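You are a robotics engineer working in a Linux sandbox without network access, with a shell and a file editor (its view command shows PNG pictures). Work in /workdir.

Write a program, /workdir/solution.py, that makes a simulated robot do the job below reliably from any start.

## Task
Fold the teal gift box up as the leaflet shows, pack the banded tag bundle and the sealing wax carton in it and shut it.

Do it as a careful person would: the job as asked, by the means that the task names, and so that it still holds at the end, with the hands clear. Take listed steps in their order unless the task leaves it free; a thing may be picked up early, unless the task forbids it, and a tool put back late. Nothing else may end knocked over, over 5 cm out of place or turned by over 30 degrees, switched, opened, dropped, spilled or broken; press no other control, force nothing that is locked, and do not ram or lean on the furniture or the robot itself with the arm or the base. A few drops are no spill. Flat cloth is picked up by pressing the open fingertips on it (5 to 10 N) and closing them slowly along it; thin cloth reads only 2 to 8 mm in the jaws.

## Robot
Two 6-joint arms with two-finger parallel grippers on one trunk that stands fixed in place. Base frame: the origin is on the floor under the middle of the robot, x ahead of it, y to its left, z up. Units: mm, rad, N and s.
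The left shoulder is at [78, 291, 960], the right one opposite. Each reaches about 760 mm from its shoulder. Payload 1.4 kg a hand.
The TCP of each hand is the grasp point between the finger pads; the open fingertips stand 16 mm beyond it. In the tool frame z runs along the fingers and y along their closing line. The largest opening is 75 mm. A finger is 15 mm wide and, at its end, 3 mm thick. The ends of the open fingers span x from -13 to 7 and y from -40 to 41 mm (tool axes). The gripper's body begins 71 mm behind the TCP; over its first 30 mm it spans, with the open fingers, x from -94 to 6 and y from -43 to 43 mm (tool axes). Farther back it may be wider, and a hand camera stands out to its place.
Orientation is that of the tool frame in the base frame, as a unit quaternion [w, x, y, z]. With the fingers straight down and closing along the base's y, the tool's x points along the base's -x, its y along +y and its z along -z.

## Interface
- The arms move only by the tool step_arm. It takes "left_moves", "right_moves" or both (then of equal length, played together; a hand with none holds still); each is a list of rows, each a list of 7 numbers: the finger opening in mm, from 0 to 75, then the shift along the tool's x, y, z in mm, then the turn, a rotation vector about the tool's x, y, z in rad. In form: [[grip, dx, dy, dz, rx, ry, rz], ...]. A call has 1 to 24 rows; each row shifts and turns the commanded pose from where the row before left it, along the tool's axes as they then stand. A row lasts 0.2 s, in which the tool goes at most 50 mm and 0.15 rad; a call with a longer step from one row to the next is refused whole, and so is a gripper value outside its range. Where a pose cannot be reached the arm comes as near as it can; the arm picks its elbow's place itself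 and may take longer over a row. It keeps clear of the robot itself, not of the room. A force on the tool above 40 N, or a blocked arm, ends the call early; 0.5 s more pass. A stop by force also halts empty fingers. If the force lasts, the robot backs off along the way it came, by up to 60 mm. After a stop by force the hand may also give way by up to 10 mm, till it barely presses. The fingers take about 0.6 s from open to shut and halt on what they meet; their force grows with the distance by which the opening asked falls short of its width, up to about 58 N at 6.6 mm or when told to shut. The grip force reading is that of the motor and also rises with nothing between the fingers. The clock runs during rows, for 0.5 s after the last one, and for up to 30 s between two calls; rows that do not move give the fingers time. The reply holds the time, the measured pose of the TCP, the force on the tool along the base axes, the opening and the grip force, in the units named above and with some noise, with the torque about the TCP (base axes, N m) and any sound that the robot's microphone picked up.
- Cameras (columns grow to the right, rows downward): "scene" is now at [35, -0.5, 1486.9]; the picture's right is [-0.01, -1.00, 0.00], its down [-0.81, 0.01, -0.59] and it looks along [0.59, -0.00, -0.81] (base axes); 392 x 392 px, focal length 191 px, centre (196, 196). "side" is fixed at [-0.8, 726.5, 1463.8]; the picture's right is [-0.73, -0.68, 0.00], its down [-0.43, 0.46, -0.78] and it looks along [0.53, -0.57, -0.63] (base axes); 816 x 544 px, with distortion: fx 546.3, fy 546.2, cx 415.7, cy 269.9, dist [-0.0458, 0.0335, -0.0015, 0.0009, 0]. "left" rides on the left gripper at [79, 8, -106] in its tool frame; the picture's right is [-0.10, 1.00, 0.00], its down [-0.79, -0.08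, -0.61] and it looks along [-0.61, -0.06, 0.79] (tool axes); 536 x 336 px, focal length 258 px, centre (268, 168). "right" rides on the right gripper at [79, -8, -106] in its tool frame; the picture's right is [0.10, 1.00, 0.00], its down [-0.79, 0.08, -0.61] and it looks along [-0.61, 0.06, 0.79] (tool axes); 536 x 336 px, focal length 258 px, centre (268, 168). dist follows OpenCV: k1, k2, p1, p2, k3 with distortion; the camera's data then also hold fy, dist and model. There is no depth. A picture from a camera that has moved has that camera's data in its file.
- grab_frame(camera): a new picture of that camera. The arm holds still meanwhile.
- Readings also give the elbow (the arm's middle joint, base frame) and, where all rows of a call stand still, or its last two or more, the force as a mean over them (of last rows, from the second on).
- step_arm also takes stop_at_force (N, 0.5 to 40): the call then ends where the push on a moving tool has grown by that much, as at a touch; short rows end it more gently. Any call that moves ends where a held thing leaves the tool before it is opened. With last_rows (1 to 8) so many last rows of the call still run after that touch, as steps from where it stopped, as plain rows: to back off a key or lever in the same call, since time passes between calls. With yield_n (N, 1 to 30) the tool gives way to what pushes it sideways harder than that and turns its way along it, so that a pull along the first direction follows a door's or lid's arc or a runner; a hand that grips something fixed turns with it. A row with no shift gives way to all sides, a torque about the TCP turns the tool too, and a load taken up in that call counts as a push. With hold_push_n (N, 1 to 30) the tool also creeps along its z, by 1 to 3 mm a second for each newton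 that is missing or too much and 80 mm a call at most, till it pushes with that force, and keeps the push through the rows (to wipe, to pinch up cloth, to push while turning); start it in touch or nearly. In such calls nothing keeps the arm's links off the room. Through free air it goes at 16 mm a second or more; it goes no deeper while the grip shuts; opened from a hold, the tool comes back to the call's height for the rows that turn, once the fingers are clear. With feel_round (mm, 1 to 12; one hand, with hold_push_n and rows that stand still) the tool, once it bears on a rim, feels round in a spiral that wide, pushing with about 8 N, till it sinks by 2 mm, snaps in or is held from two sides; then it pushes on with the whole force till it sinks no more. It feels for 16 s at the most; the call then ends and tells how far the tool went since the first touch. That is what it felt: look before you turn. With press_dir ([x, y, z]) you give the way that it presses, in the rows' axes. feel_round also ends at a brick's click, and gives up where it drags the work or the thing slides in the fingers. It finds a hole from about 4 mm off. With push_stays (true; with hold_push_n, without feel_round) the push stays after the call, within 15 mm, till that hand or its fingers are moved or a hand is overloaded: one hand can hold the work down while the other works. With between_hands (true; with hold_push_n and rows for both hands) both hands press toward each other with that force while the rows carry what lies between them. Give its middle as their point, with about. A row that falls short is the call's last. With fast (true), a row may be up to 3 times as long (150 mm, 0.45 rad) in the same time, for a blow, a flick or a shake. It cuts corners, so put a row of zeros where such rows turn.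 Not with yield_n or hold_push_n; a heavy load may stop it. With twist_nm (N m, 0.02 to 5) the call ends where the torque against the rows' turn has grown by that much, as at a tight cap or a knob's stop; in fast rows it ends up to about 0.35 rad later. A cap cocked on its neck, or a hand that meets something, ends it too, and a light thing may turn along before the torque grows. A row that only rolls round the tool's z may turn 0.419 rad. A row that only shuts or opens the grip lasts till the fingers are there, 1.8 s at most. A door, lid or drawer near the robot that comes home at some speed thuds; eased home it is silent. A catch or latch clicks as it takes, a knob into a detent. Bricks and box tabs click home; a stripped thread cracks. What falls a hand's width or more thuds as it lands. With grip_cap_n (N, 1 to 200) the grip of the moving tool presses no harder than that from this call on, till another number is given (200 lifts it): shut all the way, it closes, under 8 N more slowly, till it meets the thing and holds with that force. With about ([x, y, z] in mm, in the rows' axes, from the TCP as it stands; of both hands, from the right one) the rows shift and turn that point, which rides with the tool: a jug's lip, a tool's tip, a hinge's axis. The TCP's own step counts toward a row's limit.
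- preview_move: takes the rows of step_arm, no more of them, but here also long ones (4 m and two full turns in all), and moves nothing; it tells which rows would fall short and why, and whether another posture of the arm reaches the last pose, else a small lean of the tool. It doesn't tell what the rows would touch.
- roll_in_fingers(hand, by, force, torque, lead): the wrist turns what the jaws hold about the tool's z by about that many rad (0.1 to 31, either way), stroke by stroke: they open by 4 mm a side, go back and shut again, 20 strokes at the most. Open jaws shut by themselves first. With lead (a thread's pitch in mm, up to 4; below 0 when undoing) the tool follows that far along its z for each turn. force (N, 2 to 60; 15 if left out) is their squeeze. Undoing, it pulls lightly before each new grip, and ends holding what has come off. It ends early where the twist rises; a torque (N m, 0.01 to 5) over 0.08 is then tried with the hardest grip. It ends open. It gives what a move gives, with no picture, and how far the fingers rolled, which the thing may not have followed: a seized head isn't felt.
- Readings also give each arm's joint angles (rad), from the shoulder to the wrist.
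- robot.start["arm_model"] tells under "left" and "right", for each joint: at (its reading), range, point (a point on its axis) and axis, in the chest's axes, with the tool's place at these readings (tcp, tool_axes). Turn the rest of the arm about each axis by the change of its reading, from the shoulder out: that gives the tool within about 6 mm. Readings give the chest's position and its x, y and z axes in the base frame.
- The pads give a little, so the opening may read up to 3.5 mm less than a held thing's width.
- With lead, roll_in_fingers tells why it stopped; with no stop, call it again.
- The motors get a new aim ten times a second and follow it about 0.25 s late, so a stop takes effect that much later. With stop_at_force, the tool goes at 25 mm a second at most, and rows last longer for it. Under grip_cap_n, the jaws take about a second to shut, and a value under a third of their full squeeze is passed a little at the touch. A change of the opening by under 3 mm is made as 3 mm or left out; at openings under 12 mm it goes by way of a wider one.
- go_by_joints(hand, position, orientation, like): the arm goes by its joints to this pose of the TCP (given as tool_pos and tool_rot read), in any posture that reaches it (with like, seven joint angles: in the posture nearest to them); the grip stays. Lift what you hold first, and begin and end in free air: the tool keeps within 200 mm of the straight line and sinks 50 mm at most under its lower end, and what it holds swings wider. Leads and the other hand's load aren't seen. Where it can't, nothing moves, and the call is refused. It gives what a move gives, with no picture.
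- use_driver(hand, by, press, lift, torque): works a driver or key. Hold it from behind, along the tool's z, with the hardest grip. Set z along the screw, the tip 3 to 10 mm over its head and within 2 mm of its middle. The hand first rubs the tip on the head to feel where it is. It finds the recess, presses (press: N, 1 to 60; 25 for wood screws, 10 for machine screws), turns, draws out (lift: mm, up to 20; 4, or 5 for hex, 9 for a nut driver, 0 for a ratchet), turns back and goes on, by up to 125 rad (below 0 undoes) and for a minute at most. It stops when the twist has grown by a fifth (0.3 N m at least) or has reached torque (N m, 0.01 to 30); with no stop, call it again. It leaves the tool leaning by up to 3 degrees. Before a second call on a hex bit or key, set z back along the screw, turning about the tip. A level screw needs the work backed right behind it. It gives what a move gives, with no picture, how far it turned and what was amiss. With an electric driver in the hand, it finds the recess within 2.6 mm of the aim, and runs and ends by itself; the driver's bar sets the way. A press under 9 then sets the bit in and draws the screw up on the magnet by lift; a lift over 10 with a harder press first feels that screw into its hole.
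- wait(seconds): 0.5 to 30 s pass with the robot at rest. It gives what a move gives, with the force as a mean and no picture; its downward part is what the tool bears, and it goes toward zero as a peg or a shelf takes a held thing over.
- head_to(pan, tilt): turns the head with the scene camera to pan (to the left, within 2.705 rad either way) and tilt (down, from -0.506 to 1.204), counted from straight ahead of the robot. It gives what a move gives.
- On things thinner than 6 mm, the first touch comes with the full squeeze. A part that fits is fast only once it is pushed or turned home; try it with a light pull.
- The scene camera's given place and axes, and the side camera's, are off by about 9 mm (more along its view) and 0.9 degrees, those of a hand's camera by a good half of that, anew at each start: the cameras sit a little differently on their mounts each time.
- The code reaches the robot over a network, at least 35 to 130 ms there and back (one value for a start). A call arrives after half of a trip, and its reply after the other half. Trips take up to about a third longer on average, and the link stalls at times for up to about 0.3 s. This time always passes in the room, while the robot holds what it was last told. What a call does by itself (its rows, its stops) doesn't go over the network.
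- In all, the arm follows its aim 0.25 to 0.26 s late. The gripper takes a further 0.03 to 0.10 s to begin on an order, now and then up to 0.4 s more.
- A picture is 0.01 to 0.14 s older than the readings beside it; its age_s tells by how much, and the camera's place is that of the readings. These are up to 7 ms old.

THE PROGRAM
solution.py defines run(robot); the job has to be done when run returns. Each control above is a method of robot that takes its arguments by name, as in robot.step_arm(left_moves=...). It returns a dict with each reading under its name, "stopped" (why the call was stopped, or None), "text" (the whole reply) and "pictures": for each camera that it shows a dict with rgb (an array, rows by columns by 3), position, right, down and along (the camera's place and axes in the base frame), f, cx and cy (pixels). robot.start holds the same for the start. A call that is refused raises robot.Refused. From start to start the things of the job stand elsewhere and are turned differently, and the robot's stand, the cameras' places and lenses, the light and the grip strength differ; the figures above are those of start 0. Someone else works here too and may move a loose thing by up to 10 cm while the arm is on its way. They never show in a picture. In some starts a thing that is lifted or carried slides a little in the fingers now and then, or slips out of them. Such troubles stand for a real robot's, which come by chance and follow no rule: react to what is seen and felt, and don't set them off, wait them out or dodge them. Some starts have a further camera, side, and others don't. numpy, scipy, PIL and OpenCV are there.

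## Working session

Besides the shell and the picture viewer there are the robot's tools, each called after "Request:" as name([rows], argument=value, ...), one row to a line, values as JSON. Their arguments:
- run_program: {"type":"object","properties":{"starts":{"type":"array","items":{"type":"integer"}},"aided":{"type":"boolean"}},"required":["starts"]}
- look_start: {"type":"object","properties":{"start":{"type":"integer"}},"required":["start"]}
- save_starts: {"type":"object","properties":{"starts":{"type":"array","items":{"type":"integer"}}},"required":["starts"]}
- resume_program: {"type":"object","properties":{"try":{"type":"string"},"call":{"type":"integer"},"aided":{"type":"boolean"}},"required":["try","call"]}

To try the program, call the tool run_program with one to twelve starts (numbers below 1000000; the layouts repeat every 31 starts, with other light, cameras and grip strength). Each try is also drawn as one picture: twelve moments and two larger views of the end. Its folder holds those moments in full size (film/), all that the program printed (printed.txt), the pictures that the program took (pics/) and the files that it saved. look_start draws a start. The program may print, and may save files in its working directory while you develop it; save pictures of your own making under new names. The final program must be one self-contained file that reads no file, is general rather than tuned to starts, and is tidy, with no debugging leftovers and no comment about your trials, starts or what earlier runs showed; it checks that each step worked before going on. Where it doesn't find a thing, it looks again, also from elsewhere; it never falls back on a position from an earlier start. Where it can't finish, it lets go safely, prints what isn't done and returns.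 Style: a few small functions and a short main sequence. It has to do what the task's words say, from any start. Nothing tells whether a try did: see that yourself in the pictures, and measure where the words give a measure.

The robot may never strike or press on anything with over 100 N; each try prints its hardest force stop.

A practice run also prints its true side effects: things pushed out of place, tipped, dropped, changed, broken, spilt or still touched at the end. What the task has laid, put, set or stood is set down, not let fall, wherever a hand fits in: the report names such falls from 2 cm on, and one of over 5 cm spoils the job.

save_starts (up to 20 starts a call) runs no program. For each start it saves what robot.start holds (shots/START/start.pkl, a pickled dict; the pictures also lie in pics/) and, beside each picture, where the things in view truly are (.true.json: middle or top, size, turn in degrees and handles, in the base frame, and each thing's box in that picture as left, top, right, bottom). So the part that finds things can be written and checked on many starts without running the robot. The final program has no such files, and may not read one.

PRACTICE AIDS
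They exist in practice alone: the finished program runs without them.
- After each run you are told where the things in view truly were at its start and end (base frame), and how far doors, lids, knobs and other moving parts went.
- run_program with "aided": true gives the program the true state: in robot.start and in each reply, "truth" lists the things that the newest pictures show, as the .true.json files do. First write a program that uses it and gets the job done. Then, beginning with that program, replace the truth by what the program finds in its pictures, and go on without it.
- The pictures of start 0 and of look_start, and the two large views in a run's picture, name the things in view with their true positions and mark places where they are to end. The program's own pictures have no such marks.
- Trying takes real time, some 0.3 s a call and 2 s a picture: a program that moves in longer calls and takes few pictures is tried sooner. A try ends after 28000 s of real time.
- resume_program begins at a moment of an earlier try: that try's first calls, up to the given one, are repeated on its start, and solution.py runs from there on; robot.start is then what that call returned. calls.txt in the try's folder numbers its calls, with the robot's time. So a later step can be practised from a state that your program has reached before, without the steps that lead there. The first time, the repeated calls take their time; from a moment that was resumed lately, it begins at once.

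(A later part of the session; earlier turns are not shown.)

```bash
cd /workdir; cat src/f_plan.py src/g_fold.py
```

```text
# ---------------------------------------------------------------- choosing how to do a thing

PITCHES, FLIPS = (range(-30, 31, 10), .002), ((0, 1), 0)
BULK = 22           # so many of a hand's balls belong to its body and camera


class Move:
    """The ways in which a hand could do one thing, perhaps while the other makes the move `holder`.

    build(**option) gives the aims, stage by stage, from 'above' to 'free'. Each choice is a pair: its values
    and their cost per unit. The fingers may meet the panels in `touches`; `folds` tells for some stages which
    creases stand otherwise by their end. A way's score is the arm's room to its limits (rad) less the costs.
    """

    def __init__(self, rig, hand, build, touches=(), folds=(), holder=None, **choices):
        self.rig, self.hand, self.build, self.holder = rig, hand, build, holder
        self.options = [dict(zip(choices, values)) for values in product(*[values for values, _ in choices.values()])]
        built = [build(**option) for option in self.options]
        self.tools, self.points, self.pushes, balls = (
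            np.array([[get(aims[-1]) for aims in stages.values()] for stages in built])
            for get in (Aim.tool, lambda aim: aim.point, lambda aim: aim.push, lambda aim: aim.balls(True)))
        clear = (balls[:, :, :BULK, 2] - balls[:, :, :BULK, 3]).min((1, 2))
        for k, stage in enumerate(built[0]):
            frames = panel_frames({**rig.belief.angles(), **dict(folds).get(stage, {})})
            clear = np.min([clear, box_gap(balls[:, k, :BULK], frames), box_gap(balls[:, k, BULK:], frames, touches)], 0)
        self.costs = .012 * np.maximum(6 - clear, 0) + [sum(norm(option[key]) * choices[key][1] for key in option) for option in self.options]

    def asked(self, boxes):
        """The joint angles at the end of each stage, and those to ask for there."""
        q = self.rig.belief.joints(self.hand, boxes @ self.tools)
        return q, pushing(self.hand, q, self.points, turned(boxes, self.pushes))

    def scores(self, places):
        """For each place of the box, the score of each option."""
        hand, boxes = self.hand, flat_pose(*places.T)[:, None, None]
        (q, asked), tools = self.asked(boxes), boxes @ self.tools
        tips = turned(tools, self.points) + tools[..., :3, 3]
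        borne = np.where(self.pushes[..., 2] < -7, self.rig.table.inside(tips) / 200 - .025, 1)
        room = np.min([joint_room(q), joint_room(asked), borne], 0).min(-1)
        far = np.maximum(norm((tips - SHOULDER[hand])[..., :2], axis=-1).max(-1) - 420, 0)
        costs = self.costs + .0002 * far + .004 * abs(q[..., 0, :] - self.rig.arms[hand].q).max(-1)
        hopeful = (room > -.05) & (costs < .3)
        room[hopeful] = np.minimum(room[hopeful], .05 + body_room(hand, arm_balls(hand, asked[hopeful], 75)).min(-1) / 200)
        return np.minimum(room, .14) - 4 * np.maximum(.04 - room, 0) - costs

    def spaces(self, place, numbers, stages=slice(None)):
        """The balls that the arm fills in the course of some options."""
        asked = self.asked(flat_pose(*place))[1][numbers][:, stages]
        return arm_balls(self.hand, asked, 60)[:, :, 7:].reshape(len(numbers), -1, 4).astype(np.float32)

    def ways(self, places, tries=3):
        """For each place the best score, the option that has it, and the holder's option that keeps clear of that."""
        if not self.holder:
            return [(own.max(), own.argmax(), None) for own in self.scores(places)]
        found = []
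        for place, own, other in zip(places, self.scores(places), self.holder.scores(places)):
            mine, theirs = np.argsort(-own)[:tries], np.argsort(-other)[:60]
            near = np.maximum(APART + 12 - gap(self.spaces(place, mine)[:, None], self.holder.spaces(place, theirs, [0, -2])), 0)
            both = .8 * np.minimum.outer(own[mine], other[theirs]) + .2 * np.maximum.outer(own[mine], other[theirs]) - .004 * near
            i, k = divmod(both.argmax(), len(theirs))
            found.append((both.max(), mine[i], theirs[k]))
        return found

    def fitness(self, places):
        return vec(*[way[0] for way in self.ways(places)])

    def choose(self):
        self.score, own, other = self.ways(self.rig.belief.place[None], 10)[0]
        self.settle_on(own)
        if self.holder:
            self.holder.settle_on(other)

    def settle_on(self, number):
        self.option, self.space = self.options[number], self.spaces(self.rig.belief.place, [number])[0]

    def rebuild(self):
        self.aims = self.build(**self.option)

    def do(self, *stages, brace=0, **options):
        """Runs some stages. The holder meets that share of their sideways push."""
        ways = {self.hand: [aim for stage in stages for aim in self.aims[stage]]}
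        if brace:
            hold = self.holder.aims['hold'][-1]
            ways[self.holder.hand] = [hold.but(push=hold.push - brace * aim.push * (1, 1, 0)) for aim in ways[self.hand]]
        return self.rig.go(ways, **options)

    def insist(self, stage, way, most, brace=0):
        """Pushes harder or softer along a way, by `most` N at most, till the hand is where that stage ends."""
        aim, more = self.aims[stage][-1], 0
        for _ in range(3):
            short = -self.rig.off_aim(self.hand, aim) @ way
            if self.holder:
                short += (self.rig.off_aim(self.holder.hand, self.holder.aims['hold'][-1]) - self.holder.landed) @ way
            if abs(short) < 2 or abs(more) >= most:
                break
            more = np.clip(more + np.clip(.2 * short, -2.5, 2.5), -most, most)
            self.aims['more'] = still(aim.but(push=aim.push + more * vec(*way)), 2)
            self.do('more', brace=brace)
        return more * vec(*way)

    def come(self):
        """Brings the hand above its work; tells whether it had far to go."""
        self.rebuild()
        rig, above = self.rig, self.aims['above'][0]
        far = abs(rig.belief.joints(self.hand, rig.belief.box() @ above.tool()) - rig.arms[self.hand].q).max() > .3
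        if far:
            rig.travel(self.hand, above)
        return far

    def take_hold(self):
        if 'grip' in self.aims:
            self.do('above', 'down', grip_cap_n=200)
            self.do('grip', grip_cap_n=32)
            if not 1 < self.rig.arms[self.hand].width + 3.5 < 14:
                self.let_go()
                return False
            return self.do('hold')
        return self.do('above', 'down', 'hold')

    def let_go(self):
        return self.do('free', grip_cap_n=200) or self.do('free')

    def begin(self, choose=True):
        """Brings the hand above its work and the holder into touch, and makes the aims from a fresh look."""
        holder = self.holder
        for _ in range(4):
            if choose:
                self.choose()
            if gap(self.rig.commanded_balls(OTHER[self.hand]), self.space) < APART + 4:
                self.rig.park(OTHER[self.hand])
            if self.come() or holder:
                self.do('above', grip_cap_n=200)
                if not sight(self.rig, self.hand, 2, 1):
                    continue
            if holder:
                holder.come()
                if not (holder.take_hold() and sight(self.rig, self.hand, 2, 1)):
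                    continue
                holder.landed = self.rig.off_aim(holder.hand, holder.aims['hold'][-1])
            return self.rebuild()
        raise Trouble('the hands do not get to the box')


def across(origin, heading, along, pitch, flip):
    """A maker of aims for jaws that close along x, which runs from `origin` toward `heading`.

    `tilt` swings the fingertips toward +x. `finger` is -1 or 1 for the tip on that side, 0 for the middle.
    """
    frame, s = flat_pose(*origin, heading, 0), -1 if flip else 1

    def at(x, z, tilt, width, finger=0, push=(0, 0), pace=40, grip=None):
        return Aim((x, along, z + 7.5 * abs(sin(pitch))), hand_axes(180 * flip, tilt, 0, pitch * s), width,
                   (0, finger * s * width / 2, TIP), (push[0], 0, push[1]), pace, grip).seen_from(frame)
    return at


def touching(frames, name, spot, axes, width=0, point=FINGERTIPS, drop=0):
    """The aim at which a finger just touches a panel's outer face near a spot, and the way out from there."""
    back = np.maximum(-frames[name][:3, 2], (-1, -1, 1e-6))
    back /= norm(back)
    place = apply(frames[name], (*spot, 0))
    place[2] = max(place[2] - drop, 5)
    aim = Aim(place + 50 * back, axes, width, point)
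    balls, out = aim.balls()[hand_balls(round(width))[:, 1] * point[1] >= 0], 50.
    for _ in range(25):
        free = panel_gap(balls, frames, name)
        if free < .2 or out < -15:
            break
        out, balls = out - free, balls - free * np.r_[back, 0]
    return aim.but(place=place + out * back), back


def bearing(rig, hand, u, v):
    """The heading from a shoulder to a spot, in the box's frame."""
    x, y, _ = apply(inv(rig.belief.box()), SHOULDER[hand])
    return np.degrees(np.arctan2(v - y, u - x))


def press_move(rig, hand, spots, force, folds=()):
    """Shut fingers press on one of the spots, which are given best first."""
    def build(spot, roll, lean, toward):
        aim = Aim((*spots[spot], 4), hand_axes(heading + 90 + roll, lean, heading + toward), 0, push=(0, 0, -force))
        return dict(above=[aim.eased(0, 0, 72)], down=[aim.eased(0, 0, 5)], hold=[aim], free=[aim.eased(0, 0, 4), aim.eased(0, 0, 72)])
    heading = bearing(rig, hand, *spots[0])
    return Move(rig, hand, build, ('base',) if abs(spots[0][1]) < 80 else ('base', 'back', 'lid'), dict.fromkeys(('down', 'hold'), dict(folds)),
                spot=(range(len(spots)), .002), roll=((-80, -40, 0, 40, 80), 0), lean=((5, 20, 35, 48), .0006), toward=((-35, 0, 35), 0))


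def pinch_move(rig, hand, force, alongs, upright=False):
    """The jaws take a side wall, set it upright if asked to, and press it down."""
    def build(side, along, pitch, flip):
        at, angle = across((94 * side, 0), 90 - 90 * side, along * side, pitch, flip), rig.belief.angles()[SIDES[side]]
        x, tilt = 25 * cos(angle), 0 if upright else (angle - 90) / 2
        shut, loose = at(0 if upright else x, 25, tilt, 3, grip=0), at(x, 25, tilt, 40, pace=25)
        return dict(above=[at(x, 75, tilt, 40)], down=[loose], grip=[shut], hold=[shut.but(push=(0, 0, -force))],
                    free=[shut, loose, loose, at(x, 75, tilt, 40)])
    return Move(rig, hand, build, tuple(SIDES.values()), side=(standing(rig), 0), along=alongs, pitch=PITCHES, flip=FLIPS)


# ---------------------------------------------------------------- moving the box to where the arms reach

SIDES = {1: 'far', -1: 'near'}


def standing(rig):
    return [side for side, name in SIDES.items() if rig.belief.angles()[name] > 60]


def table_room(rig, places):
    """By how much (mm) the box would have more room at each place than it needs from other things and the table's edge."""
    frames, boxes = panel_frames(rig.belief.angles()), flat_pose(*places.T)
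    shadow = [apply(frames[name], raised(rim[::4])) for name, rim in RIMS.items()]
    if rig.belief.angles()['front'] < 75:
        shadow.append(raised([(u, -190) for u in (-60, 0, 60)] + [(150, v) for v in (-130, -65, 0, 65, 130)]))
    inside = rig.table.inside(apply(boxes, raised([(-94, -87), (-94, 87), (0, 220)]))) + (15, 15, -35)
    return np.minimum(rig.table.room(apply(boxes, np.vstack(shadow))).min(1) - 12, inside.min(1))


def make_room(rig, needs, wishes=list, enough=.08):
    """Moves the box if the needed moves are hard where it lies, to where they, and the wished ones, are easier."""
    here = rig.belief.place.copy()
    room = table_room(rig, here[None])[0]
    if room > -6 and min(move.fitness(here[None])[0] for move in needs) > enough:
        return
    shifts = product(range(-120, 121, 30), range(-200, 201, 40), range(-54, 55, 18) if standing(rig) else (0,))
    shifts = np.array(sorted(shifts, key=norm))
    fits = [table_room(rig, here + t * shifts) > min(room - 2, 0) * (t < 1) for t in (.33, .67, 1)]
    shifts = shifts[np.all(fits, 0) | ~shifts.any(1)]
    effort = abs(shifts) @ (.00005, .00005, .00015)
    effort[0] = .01 * max(-room - 6, 0) - .015
    promise = np.min([move.scores(here + shifts).max(1) for move in needs], 0) - effort
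    best = np.unique(np.r_[0, np.argsort(-promise)[:30]])
    places = here + shifts[best]
    value = np.min([move.fitness(places) for move in needs], 0) - effort[best]
    for move in wishes():
        value += .2 * np.clip(move.fitness(places), -.05, .1)
    movers = ([pinch_move(rig, hand, 0, ((0, -35, 35), .0003)) for hand in HANDS] if standing(rig) else
              [press_move(rig, LEFT, [(0, 40), (-40, 40), (40, 40)], 9)])
    carried = np.hstack([mover.scores(places) for mover in movers])
    carried = np.minimum(carried, carried[0])
    value[1:] += np.minimum(carried[1:].max(1), 0)
    if value.argmax():
        which, number = divmod(carried[value.argmax()].argmax(), len(movers[0].options))
        movers[which].settle_on(number)
        rig.park(OTHER[movers[which].hand])
        shift_box(rig, movers[which], places[value.argmax()])


def shift_box(rig, mover, goal):
    """Slides the box over the table, by a side wall or under a pressing finger."""
    belief, hand = rig.belief, mover.hand
    mover.begin(choose=False)
    if not mover.take_hold():
        return
    start, hold, before = belief.place.copy(), mover.aims['hold'][-1], rig.tool(hand)
    if 'grip' not in mover.aims:
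        goal[2] = start[2]
    drag = np.r_[(goal - start)[:2], 0] / norm((goal - start)[:2] + 1e-6) * -.35 * hold.push[2]
    way = [hold.seen_from(flat_pose(*(start + t * (goal - start)))) for t in (.05, .25, .5, .75, 1)]
    rig.go({hand: [aim.but(push=aim.push + drag, pace=18) for aim in way] + way[-1:]}, pose())
    D = rig.tool(hand) @ inv(before)
    belief.place[2] += np.degrees(np.arctan2(D[1, 0] - D[0, 1], D[0, 0] + D[1, 1])) * ('grip' in mover.aims)
    belief.place[:2] += (apply(rig.tool(hand), hold.point) - apply(belief.box(), hold.place))[:2]
    mover.let_go()
    sight(rig, hand, 7, 4)


# ---------------------------------------------------------------- creasing panels with one hand

# The crease's middle, the heading outward, the panel's length, the angle to fold to, and the angle that has to stay.
FOLDS = {'far': ((94, 0), 0, 51.2, 150, 78), 'near': ((-94, 0), 180, 51.2, 150, 78),
         'top': ((0, -137.6), -90, 54.4, 108, 50), 'flap': ((0, 300.6), 90, 42.4, 110, 55),
         'far wing': ((89.6, 235), 0, 42.9, 168, 87), 'near wing': ((-89.6, 235), 180, 42.9, 168, 87)}


def bent(rig, name):
    """How far a panel stands up; the two creases at the top of the front wall count as one."""
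    angles = rig.belief.angles()
    return angles[name] + (angles['inner'] if name == 'top' else 0)


def expect_bent(rig, name, angle, spread):
    if name == 'top':
        rig.belief.expect('inner', .38 * angle, .25 * spread)
    rig.belief.expect(name, (.62 if name == 'top' else 1) * angle, spread)


def lift_aims(at, angle, length, goal, tilt, dip):
    """One finger pins the card inside the crease, the other clamps the panel's edge, and the hand tips about the first."""
    edge = length * cos(angle) + HALF * sin(angle)
    inset = min((67 if angle < 8 else 69) - edge, 30)
    width, wide = inset + edge, min(75, inset + edge + 8)
    grip = inset * cos(tilt) + length * max(cos(goal - tilt), 0) + HALF

    def pinned(tilt, force, grip=None, pace=40):
        return at(-inset, 2, tilt, width, -1, (0, -force), pace, grip)
    return dict(above=[at(1 - inset, 70, 0, wide, -1)],
                land=[at(1 - inset, 12, dip / 2, wide, -1), at(-1 - inset, 2, dip / 2, wide, -1, (0, -6), 5), pinned(dip, 6), pinned(dip, 25)],
                grip=[pinned(dip, 25, grip)],
                fold=[pinned(-2, 25, grip), pinned(tilt, 25, grip, 22), *still(pinned(tilt, 25, grip), 3)],
                free=[pinned(tilt, 22, 75), pinned(tilt - 5, 12, 75), at(-inset, 7, tilt - 10, 75, -1), at(-inset - 4, 70, 5, 75, -1)])


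def overfold_aims(at, angle, length, goal):
    """One finger pins the card far inside the crease; the other draws the standing panel over, its tip on an arc."""
    inset = min(52, 70 - length * cos(angle) - HALF * sin(angle))
    arc = [(inset + .58 * inset * cos(a) + HALF * sin(a), .58 * inset * sin(a) - HALF * cos(a) - HALF) for a in np.linspace(58, goal, 9)]
    arc = [(np.degrees(np.arctan2(z, x)), min(np.hypot(x, z), 75)) for x, z in arc]
    way = [tuple(np.array((3, 75)) * (1 - t) + np.array(arc[0]) * t) for t in (.33, .67)] + arc

    def pinned(tilt, width, force, pace=40):
        return at(-inset, 2, tilt, width, -1, (0, -force), pace, width - 1.5 * (force > 20 and width < 72))
    return dict(above=[at(2 - inset, 70, 3, 75, -1)],
                land=[at(2 - inset, 11, 3, 75, -1), pinned(3, 75, 6, 5), pinned(3, 75, 24)],
                fold=[pinned(*step, 27, 15) for step in way[:7]],
                more=[pinned(*step, 27, 25) for step in way[7:]] + still(pinned(*way[-1], 27), 11),
                free=[pinned(*way[7], 18), pinned(*way[4], 10), pinned(15, 75, 4), at(-inset, 10, 10, 75, -1), at(-inset, 70, 5, 75, -1)])


def fold_move(rig, name, misses=0):
    origin, heading, length, goal, _ = FOLDS[name]
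    lifting = bent(rig, name) < 36

    def build(along, pitch, flip, less=0):
        at, angle = across(origin, heading, along, pitch, flip), bent(rig, name)
        if lifting:
            return lift_aims(at, angle, length, goal, 44 - less, (-5, -7.5, -3.5)[misses % 3] if angle < 8 else -2)
        return overfold_aims(at, angle, length, goal)
    slide = 35 if name in ('far', 'near', 'flap') else 15
    touches = [other for other in PANELS if name in lineage(other)] + [PANELS[name][0]]
    return Move(rig, LEFT, build, touches, along=((0, -slide, slide), .0004),
                pitch=PITCHES, flip=FLIPS, less=((0, 8, 15) if lifting else (0,), .002))


def fold(rig, name, wishes=list):
    """Folds a panel again and again till it stays far enough up."""
    goal, enough = FOLDS[name][3:]
    misses = 0
    for cycle in range(12):
        before = bent(rig, name)
        if before > enough - 1.5 * misses * (before > enough - 8):
            return
        move = fold_move(rig, name, misses)
        make_room(rig, [move], wishes, .02 if cycle else .05)
        move.begin()
        move.do('above', 'land', grip_cap_n=200)
        if 'grip' in move.aims:
            move.do('grip', grip_cap_n=13 if before < 8 else 19 if before < 28 else 28)
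            done = move.do('fold', 'free', grip_cap_n=17 if before < 8 else 21 if before < 28 else 28)
            expect_bent(rig, name, 1.2 * before + 20, 15)
        else:
            done = move.do('fold', 'more', 'free', grip_cap_n=45)
            expect_bent(rig, name, max(before, SET * goal), 12)
        if not done:
            rig.go({move.hand: [aim.eased() for aim in move.aims['free'][2:]]}, grip_cap_n=200)
        sight(rig, move.hand, 7, 2.5)
        misses += bent(rig, name) < before + 4
    if bent(rig, name) < enough - 8:
        raise Trouble(f'the {name} crease does not stay folded')


# ---------------------------------------------------------------- the ears

def ear_aims(frames, name, rest, steps, axes):
    """The back of one open finger swings the ear in; then the jaws squeeze it toward the side wall."""
    side = PANELS[name][0]
    s, outer = (1 if side == 'far' else -1), np.sign(axes[0, 1]) * (1 if side == 'far' else -1)
    spot, push, squeeze = (118 * s, 123.3 if 'back' in name else -123.3), [], []
    for angle in steps:
        aim, back = touching(frames[angle], name, spot, axes, 62, (0, -outer * 31, TIP))
        if not push:
            push.append(aim.shifted(*12 * back))
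        if angle <= max(110, rest):
            push.append(aim.but(push=-back * 1.3 * np.clip(angle - rest, 0, .47 * angle) / 40, pace=15))
            continue
        for _ in range(2):
            finger = aim.balls()[BULK:][outer * hand_balls(round(aim.opening))[BULK:, 1] > 0]
            width = np.clip(aim.opening - panel_gap(finger, frames[angle], side), 4, 62)
            aim = aim.but(opening=width, point=(0, -outer * width / 2, TIP), pace=15)
        squeeze.append(aim)
    return dict(above=[push[0].shifted(0, 0, 52)], down=push[:1], push=push[1:], squeeze=squeeze + still(squeeze[-1], 10),
                free=[aim.eased() for aim in (*squeeze[::-1], *push[:0:-1][:2])] + [push[-2].eased(0, 0, 55)])


def ear_move(rig, name):
    hand, last, t = (LEFT, 160, 1) if 'back' in name else (RIGHT, 122, -1)
    s = 1 if 'far' in name else -1

    @lru_cache(None)
    def swung(angles):
        rest = dict(angles)[name]
        steps = [rest] + [a for a in (25, 50, 70, 90, 110, 122, 135, 148) if rest + 5 < a < last - 4] + [last]
        return {a: panel_frames({**dict(angles), name: a}) for a in steps}, rest, steps

    def build(flip, lean, pitch):
        frames, rest, steps = swung(tuple(rig.belief.angles().items()))
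        return ear_aims(frames, name, rest, steps, hand_axes(180 * flip, lean, 0, pitch))
    holder = press_move(rig, OTHER[hand], [(0, -45 * t), (-40 * s, -45 * t), (-40 * s, 0)], 13)
    return Move(rig, hand, build, (name, PANELS[name][0]), holder=holder, flip=FLIPS, lean=((0, -10, 10, 20), .002), pitch=((0, -15, 15, -30, 30), .0015))


def fold_ears(rig, wishes):
    for name in [name for name in CREASES if name.endswith(' ear')]:
        enough, last = (84, 160) if 'back' in name else (52, 122)
        for attempt in range(4):
            if rig.belief.angles()[name] > enough - 2 * attempt:
                break
            move = ear_move(rig, name)
            make_room(rig, [move], wishes, .03)
            move.begin()
            move.do('above', 'down', 'push', 'squeeze', grip_cap_n=14)
            move.let_go()
            rig.belief.expect(name, SET * last, 18)
            rig.belief.expect(PANELS[name][0], rig.belief.angles()[PANELS[name][0]], 3)
            move.holder.let_go()
            sight(rig, move.hand)
        if rig.belief.angles()[name] < enough - 10:
            raise Trouble(f'the {name} does not stay folded in')
```

```bash
cd /workdir; cat src/h_front.py src/i_pack.py
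```

```text
# ---------------------------------------------------------------- the front wall

FRONT = ('front', 'top', 'inner')
LOCKED = {'near': 90, 'far': 90, 'near front ear': 90, 'far front ear': 90, 'front': 90, 'top': 85, 'inner': 95}


def behind_front(at, angle, radius, force, inward=0, pace=12):
    """The lower of two leaning fingertips on the front wall's outer face."""
    push = (force * sin(angle) + inward * cos(angle), force * cos(angle) - inward * sin(angle))
    return at(-radius * cos(angle) - HALF * sin(angle), max(HALF + radius * sin(angle) - HALF * cos(angle), 2), 55, 75, -1, push, pace)


def front_move(rig, build, folds, holder):
    return Move(rig, RIGHT, lambda **option: build(across((0, -86.6), 90, **option), rig.belief.angles()), ('base', *FRONT), folds, holder,
                along=((0, -12, 12), .0005), pitch=(range(-40, 41, 10), .002), flip=FLIPS)


def raise_aims(at, angles):
    """A fingertip wedges in under the front wall's top and swings the wall upright."""
    clear = min(apply(panel_frames(angles)['inner'], (0, -195, 0))[1] + 86.6 - 14, -73)
    swing = [behind_front(at, a, 44, (6.4 * np.clip(a - angles['front'], 0, .5 * a) + 2.5 * max(a - 70, 0)) / 44, 3)
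             for a in (12, 28, 46, 64, 80, 94)]
    return dict(above=[at(clear, 62, 55, 75, -1)],
                land=[at(clear, 14, 55, 75, -1, pace=25), at(-72, 9, 55, 75, -1), at(-72, 1, 55, 75, -1, (0, -5), 5)],
                swing=[at(-56, 1.5, 55, 75, -1, (2, -2), 10), at(-47, 2, 55, 75, -1, (4, -.5), 5), *swing],
                free=[behind_front(at, 70, 44, 2, pace=25), behind_front(at, 48, 44, 0, pace=25), at(-58, 50, 55, 75, -1), at(-62, 66, 55, 75, -1)])


def roll_aims(at, angles):
    """The lower fingertip holds the front wall upright while the upper one turns the inner wall down over the ears."""
    rest = angles['front']
    force, first = (6.4 * (90 - rest) + 50) / 31, behind_front(at, rest, 31, 0)
    rolling = [at(-HALF, z, tilt, width, -1, (share * force + 2, -down), 14) for z, tilt, width, share, down in (
        (32, 55, 58, 1, 0), (32, 44, 51, .9, 3), (32, 34, 46, .7, 9), (27, 28, 42, .6, 11), (22, 22, 37, .55, 11), (18, 18, 24, .45, 8), (17, 8, 15, .3, 4))]

    def pinched(tilt):
        return at(-HALF, 16, tilt, 9, -1, (2, -2), 20, 0)
    return dict(above=[first.eased(0, -36, 50)], near=[first.eased(0, -33, 23), first.eased(0, -6, 4)],
                push=[behind_front(at, rest + t * (90 - rest), 31, t * force) for t in (0, .33, .67, 1)] + still(behind_front(at, 90, 31, force + 3), 2),
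                roll=rolling, pinch=[pinched(0)], wiggle=[pinched(7), pinched(-7), pinched(0)],
                free=[*[at(3, 17, 0, 44)] * 2, at(3, 76, 0, 44)])


def raise_move(rig):
    return front_move(rig, raise_aims, {'swing': {'front': 90}, 'free': {'front': 50}}, press_move(rig, LEFT, [(0, 20), (0, 50)], 20))


def roll_move(rig):
    folds = {'push': {**LOCKED, 'top': 38, 'inner': 22}, **dict.fromkeys(('roll', 'pinch', 'wiggle', 'free'), LOCKED)}
    return front_move(rig, roll_aims, folds, pinch_move(rig, LEFT, 20, ((0, 20, 40, 55), 0), True))


def click_move(rig):
    def build(flip, pitch, lean):
        aim = Aim((0, -83.3, 56), hand_axes(180 * flip, lean, 0, pitch), 36, push=(0, 0, -24), pace=8)
        return dict(above=[aim.eased(0, 0, 28)], press=[aim.eased(0, 0, 6), aim.but(push=(0, 0, -6)), *still(aim, 4)],
                    harder=still(aim.but(push=(0, 0, -31)), 4), free=[aim.eased(), aim.eased(0, 0, 28)])
    return Move(rig, LEFT, build, CREASES, flip=FLIPS, pitch=PITCHES, lean=(range(-20, 21, 10), .004))


def expect_all(rig, angles, spread):
    for name, angle in angles.items():
        rig.belief.expect(name, angle, spread)


def raise_front(rig):
    for _ in range(4):
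        if rig.belief.angles()['front'] > 42:
            return
        move = raise_move(rig)
        move.begin()
        if move.do('above', 'land'):
            rig.touched(RIGHT, 0)
        if move.do('swing', brace=.7):
            move.insist('swing', (0, 1, 0), 5, .7)
        move.aims['keep'] = still(move.aims.get('more', move.aims['swing'])[-1], 5)
        move.do('keep', 'free', brace=.7) or move.let_go()
        move.holder.let_go()
        rig.belief.expect('front', 40, 16)
        sight(rig, RIGHT, 6, 3)
    raise Trouble('the front wall does not come up')


def roll_over(rig):
    """Turns the inner wall down; tells whether it stays."""
    move, before = roll_move(rig), rig.belief.angles()
    move.begin()
    rolled = move.do('above', 'near', 'push', brace=.7, grip_cap_n=32) and move.do('roll', brace=.7)
    if rolled and rig.arms[RIGHT].width < 26:
        move.do('pinch', grip_cap_n=200)
        move.do('wiggle')
    rolled = rolled and 4 < rig.arms[RIGHT].width < 17
    if not rolled:
        move.aims['free'] = [aim.eased() for aim in (*move.aims['roll'][::-2], *move.aims['push'][3::-3], *move.aims['near'][::-1], *move.aims['above'])]
    move.let_go()
    move.holder.let_go()
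    if rolled:
        expect_all(rig, LOCKED, 4)
    else:
        expect_all(rig, {'front': 55, 'top': 50, 'inner': 35, 'near front ear': 75, 'far front ear': 75}, 12)
    if not sight(rig, RIGHT, 7, 4):
        expect_all(rig, {name: before[name] for name in FRONT}, 25)
        rig.look('scene')
    return rig.belief.angles()['front'] > 78 and bent(rig, 'top') > 155


def lock_front(rig):
    rig.heard = ''
    for _ in range(4):
        make_room(rig, [roll_move(rig)], enough=.02)
        if roll_over(rig):
            break
    else:
        raise Trouble('the inner wall does not stay down')
    for attempt in range(4):
        move = click_move(rig)
        move.begin()
        move.do('above', 'press', *['harder'] * (attempt > 0), 'free') or move.let_go()
        sight(rig, move.hand)
        if 'click' in rig.heard:
            return expect_all(rig, LOCKED, 1)
    raise Trouble("the inner wall's tabs do not click home")


# ---------------------------------------------------------------- packing

BOARD, THICK = 6, 16


class Item:
    """A thing to pack, known by the white paper on its top. `paper` is that paper's length and width; a band runs down the sides."""

    def __init__(self, name, width, paper, banded):
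        self.name, self.width, self.paper, self.banded = name, width, vec(*paper), banded
        self.place, self.slot = None, None

    def pattern(self, rim, floor, side):
        """Points just inside the paper's outline, and just outside each of its edges. `side` tells which flank is in view."""
        inner, outers = [], []
        for axis, sign in product((0, 1), (-1, 1)):
            z = floor + (0 if self.banded and (axis, sign) == (1, side) else THICK)
            for points, beyond in ((inner, -rim), (outers, rim)):
                edge = np.outer(np.linspace(-.8, .8, 7), self.paper / 2)
                edge[:, axis] = sign * (self.paper[axis] / 2 + beyond)
                points.append(raised(edge, z))
        return np.vstack(inner + [raised([(0, 0)] * 4, floor + THICK)]), outers

    def locate(self, rig, picture, middle, reach, floor=BOARD):
        """The best place near `middle` in a picture, with its contrast."""
        r, _, b = cv2.split(cv2.GaussianBlur(picture['rgb'].astype(np.float32), (0, 0), .6))
        pale = np.where(np.isnan(picture['teal']), .75, np.where(picture['teal'] > .08, .55, np.clip(b / (r + 3), .5, 1)))
        eye = rig.belief.camera(picture)[:3, 3]
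        for rim, steps in ((6, (4, 4, 10)), (5 if picture['name'] == 'scene' else 2.5, (1, 1, 2))):
            towards = apply(inv(flat_pose(*middle)), eye)
            side = np.sign(towards[1]) * (rim < 5 and abs(towards[1]) > 24)
            contrast, middle = best_place(rig, picture, pale, *self.pattern(rim, floor, side), *around(middle, reach, steps))
            reach = (7, 7, 12)
        return contrast, middle


def find_items(rig, items):
    """Looks for the items in a scene picture, trying the palest spots on the table outside the box."""
    for pan, tilt in ((None, None), (-.3, .9), (0, 1.)):
        rig.park(*HANDS)
        if pan is not None:
            rig.take(rig.robot.head_to(pan=pan, tilt=tilt))
        picture = rig.picture('scene')
        if spot_items(rig, picture, items):
            return
    raise Trouble(' or '.join(f'the {item.name}' for item in items) + ' cannot be found')


def spot_items(rig, picture, items):
    cells = np.stack(np.meshgrid(np.arange(220, 880, 4), np.arange(-480, 250, 4), TABLE + BOARD + THICK), -1)[:, :, 0]
    r, _, b = (seen_at(rig, picture, image, cells, 0) for image in cv2.split(picture['rgb'].astype(np.float32)))
    pale = np.where(seen_at(rig, picture, picture['teal'], cells) < .08, np.clip(b / (r + 3), .5, 1), .6)
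    blobs = gaussian_filter(pale, 3) - gaussian_filter(pale, 8)
    in_box = abs(apply(inv(rig.belief.box()), cells)[..., :2]).max(-1) < 85
    peaks = (blobs == maximum_filter(blobs, 9)) & (blobs > .015) & (rig.table.inside(cells) > 0) & ~in_box
    spots = cells[peaks][np.argsort(-blobs[peaks])[:10]]
    for item in items:
        found = [item.locate(rig, picture, (x, y, 0), (28 if item.paper[0] > 50 else 12,) * 2 + (90,)) for x, y, _ in spots]
        contrast, item.place = max(found, key=lambda one: one[0], default=(0, None))
        if contrast < .08:
            return False
        spots = spots[norm(spots[:, :2] - item.place[:2], axis=1) > 50]
    return True


SLOTS = [(37, 4, 90), (-37, 4, 90), (0, 38, 0), (0, -30, 0)]     # pairs of places side by side in the box


def grasp(item, flip, skew, tilt, pitch, width):
    """The aim that takes an item across its width, in the frame of the floor under its middle."""
    height = 3 + 7.5 * abs(sin(pitch)) + 33 * abs(sin(tilt))
    return Aim((0, 0, height), hand_axes(90 + 180 * flip + skew, tilt, 90 + skew, pitch), width)


def pick_aims(rig, item, **hold):
    aim = grasp(item, width=75 if hold['skew'] else item.width + 24, **hold).seen_from(inv(rig.belief.box()) @ flat_pose(*item.place, TABLE + BOARD))
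    shut = aim.but(opening=item.width, grip=0)
    return dict(above=[aim.shifted(0, 0, 62)], down=[aim.shifted(0, 0, 24), aim.but(pace=10), aim], grip=[shut],
                lift=[shut.shifted(0, 0, 12).but(pace=8), shut.shifted(0, 0, 64).but(pace=25)], free=[aim, aim, aim.shifted(0, 0, 62)])


def put_aims(item, slot, turn, **hold):
    u, v, heading = SLOTS[slot]
    aim = grasp(item, width=item.width, **{**hold, 'flip': 0, 'skew': 0}).seen_from(flat_pose(u, v, heading + turn, 2 * HALF))
    held, loose = aim.but(grip=0), aim.but(opening=item.width + 13)
    return dict(above=[held.shifted(0, 0, 67)], down=[held.shifted(0, 0, 12).but(pace=18), held.but(pace=5), held.but(push=(0, 0, -2))],
                free=[loose, loose, loose.shifted(0, 0, 20).but(pace=12), loose.shifted(0, 0, 75)])


def put_move(rig, item, slots, tilts=(0,), pitches=range(-40, 41, 10)):
    return Move(rig, RIGHT, lambda **option: put_aims(item, **option), ('base',), slot=(slots, 0), turn=((0, 180), 0), tilt=(tilts, 0), pitch=(pitches, 0))


def plan_transfer(rig, item, slots):
    """The moves that pick an item up and put it down with one and the same grip, and their lower score."""
    tilts, pitches = (0, -7, 7, -12, 12), range(-40, 41, 10)
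    pick = Move(rig, RIGHT, lambda **hold: pick_aims(rig, item, **hold), flip=FLIPS, skew=((0, -15, 15, -28, 28), .002), tilt=(tilts, .004), pitch=(pitches, .0005))
    put = put_move(rig, item, slots, tilts, pitches)
    picks, puts = (move.scores(rig.belief.place[None]).reshape(-1, len(tilts) * len(pitches)) for move in (pick, put))
    both = np.minimum(picks.max(0), puts.max(0)) + .2 * (picks.max(0) + puts.max(0))
    grip = both.argmax()
    for move, scores in ((pick, picks), (put, puts)):
        move.settle_on(scores[:, grip].argmax() * len(both) + grip)
    return pick, put, picks[:, grip].max()


def draw_nearer(rig, item):
    """Slides an item that is out of reach toward the arm under a light fingertip."""
    toward = np.r_[SHOULDER[RIGHT][:2] - item.place[:2], 0]
    toward /= norm(toward)
    heading, to_box = np.degrees(np.arctan2(-toward[1], -toward[0])), inv(rig.belief.box())

    def build(lean, roll):
        aim = Aim((*item.place[:2], TABLE + BOARD + THICK + 6 * sin(lean)), hand_axes(heading + 90 + roll, lean, heading), 0, push=(0, 0, -3), pace=8)
        end = aim.shifted(*70 * toward)
        stages = dict(above=[aim.eased(*30 * toward + (0, 0, 50))], down=[aim.eased(0, 0, 8), aim], draw=[end.but(push=end.push + 1.5 * toward)],
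                      free=[end.eased(0, 0, 5), end.eased(0, 0, 55)])
        return {stage: [one.seen_from(to_box) for one in aims] for stage, aims in stages.items()}
    move = Move(rig, RIGHT, build, lean=(range(20, 66, 5), .0005), roll=((-90, -60, 0, 60, 90), 0))
    move.choose()
    move.come()
    move.do('above', 'down', 'draw', 'free')


def holds(rig, item):
    return -7 < rig.arms[RIGHT].width - item.width < 6


def pick_up(rig, item, pick):
    """Looks closely at the item and takes it; tells whether it is in the hand."""
    pick.come()
    pick.do('above', grip_cap_n=200)
    contrast, place = item.locate(rig, rig.picture(RIGHT), item.place, (24, 24, 30))
    if contrast < .1:
        return False
    item.place = place
    pick.rebuild()
    pick.do('above', 'down')
    pick.do('grip', grip_cap_n=11)
    if holds(rig, item) and pick.do('lift') and holds(rig, item):
        return True
    rig.go({RIGHT: [aim.but(pace=15) for aim in pick.aims['grip']]})
    pick.let_go()
    return False


def put_down(rig, item, put):
    """Carries the item into the box and sets it down; tells whether it is seen lying there."""
    put.rebuild()
    rig.travel(RIGHT, put.aims['above'][0], 70, gently=True)
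    if not holds(rig, item):
        return False
    rig.belief.unsettle(3, 1.5)
    if not rig.look(RIGHT):
        rig.belief.unsettle(40, 12)
        rig.look('scene')
    put.do('above', 'down')
    put.let_go()
    sight(rig, RIGHT)
    u, v, heading = SLOTS[put.option['slot']]
    middle = (*apply(rig.belief.box(), (u, v, 0))[:2], heading + rig.belief.place[2])
    return any(item.locate(rig, rig.picture(camera), middle, (24, 24, 30), 2 * HALF)[0] > .08 for camera in (RIGHT, 'scene'))


def pack(rig, wishes):
    items = [Item('sealing wax carton', 42, (88, 35), False), Item('banded tag bundle', 48, (36, 48), True)]
    slots = range(len(SLOTS))
    make_room(rig, [put_move(rig, items[0], (slot,), pitches=(-20, 0, 20)) for slot in (0, 1)], wishes, .03)
    for _ in range(8):
        find_items(rig, items)
        item = min(items, key=lambda one: norm(one.place[:2] - SHOULDER[RIGHT][:2]))
        pick, put, score = plan_transfer(rig, item, slots)
        if score < -.08:
            draw_nearer(rig, item)
        elif pick_up(rig, item, pick) and put_down(rig, item, put):
            items.remove(item)
            slots = (put.option['slot'] ^ 1,)
        if not items:
            return
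    raise Trouble(' and '.join(f'the {item.name}' for item in items) + ' could not be put in')
```

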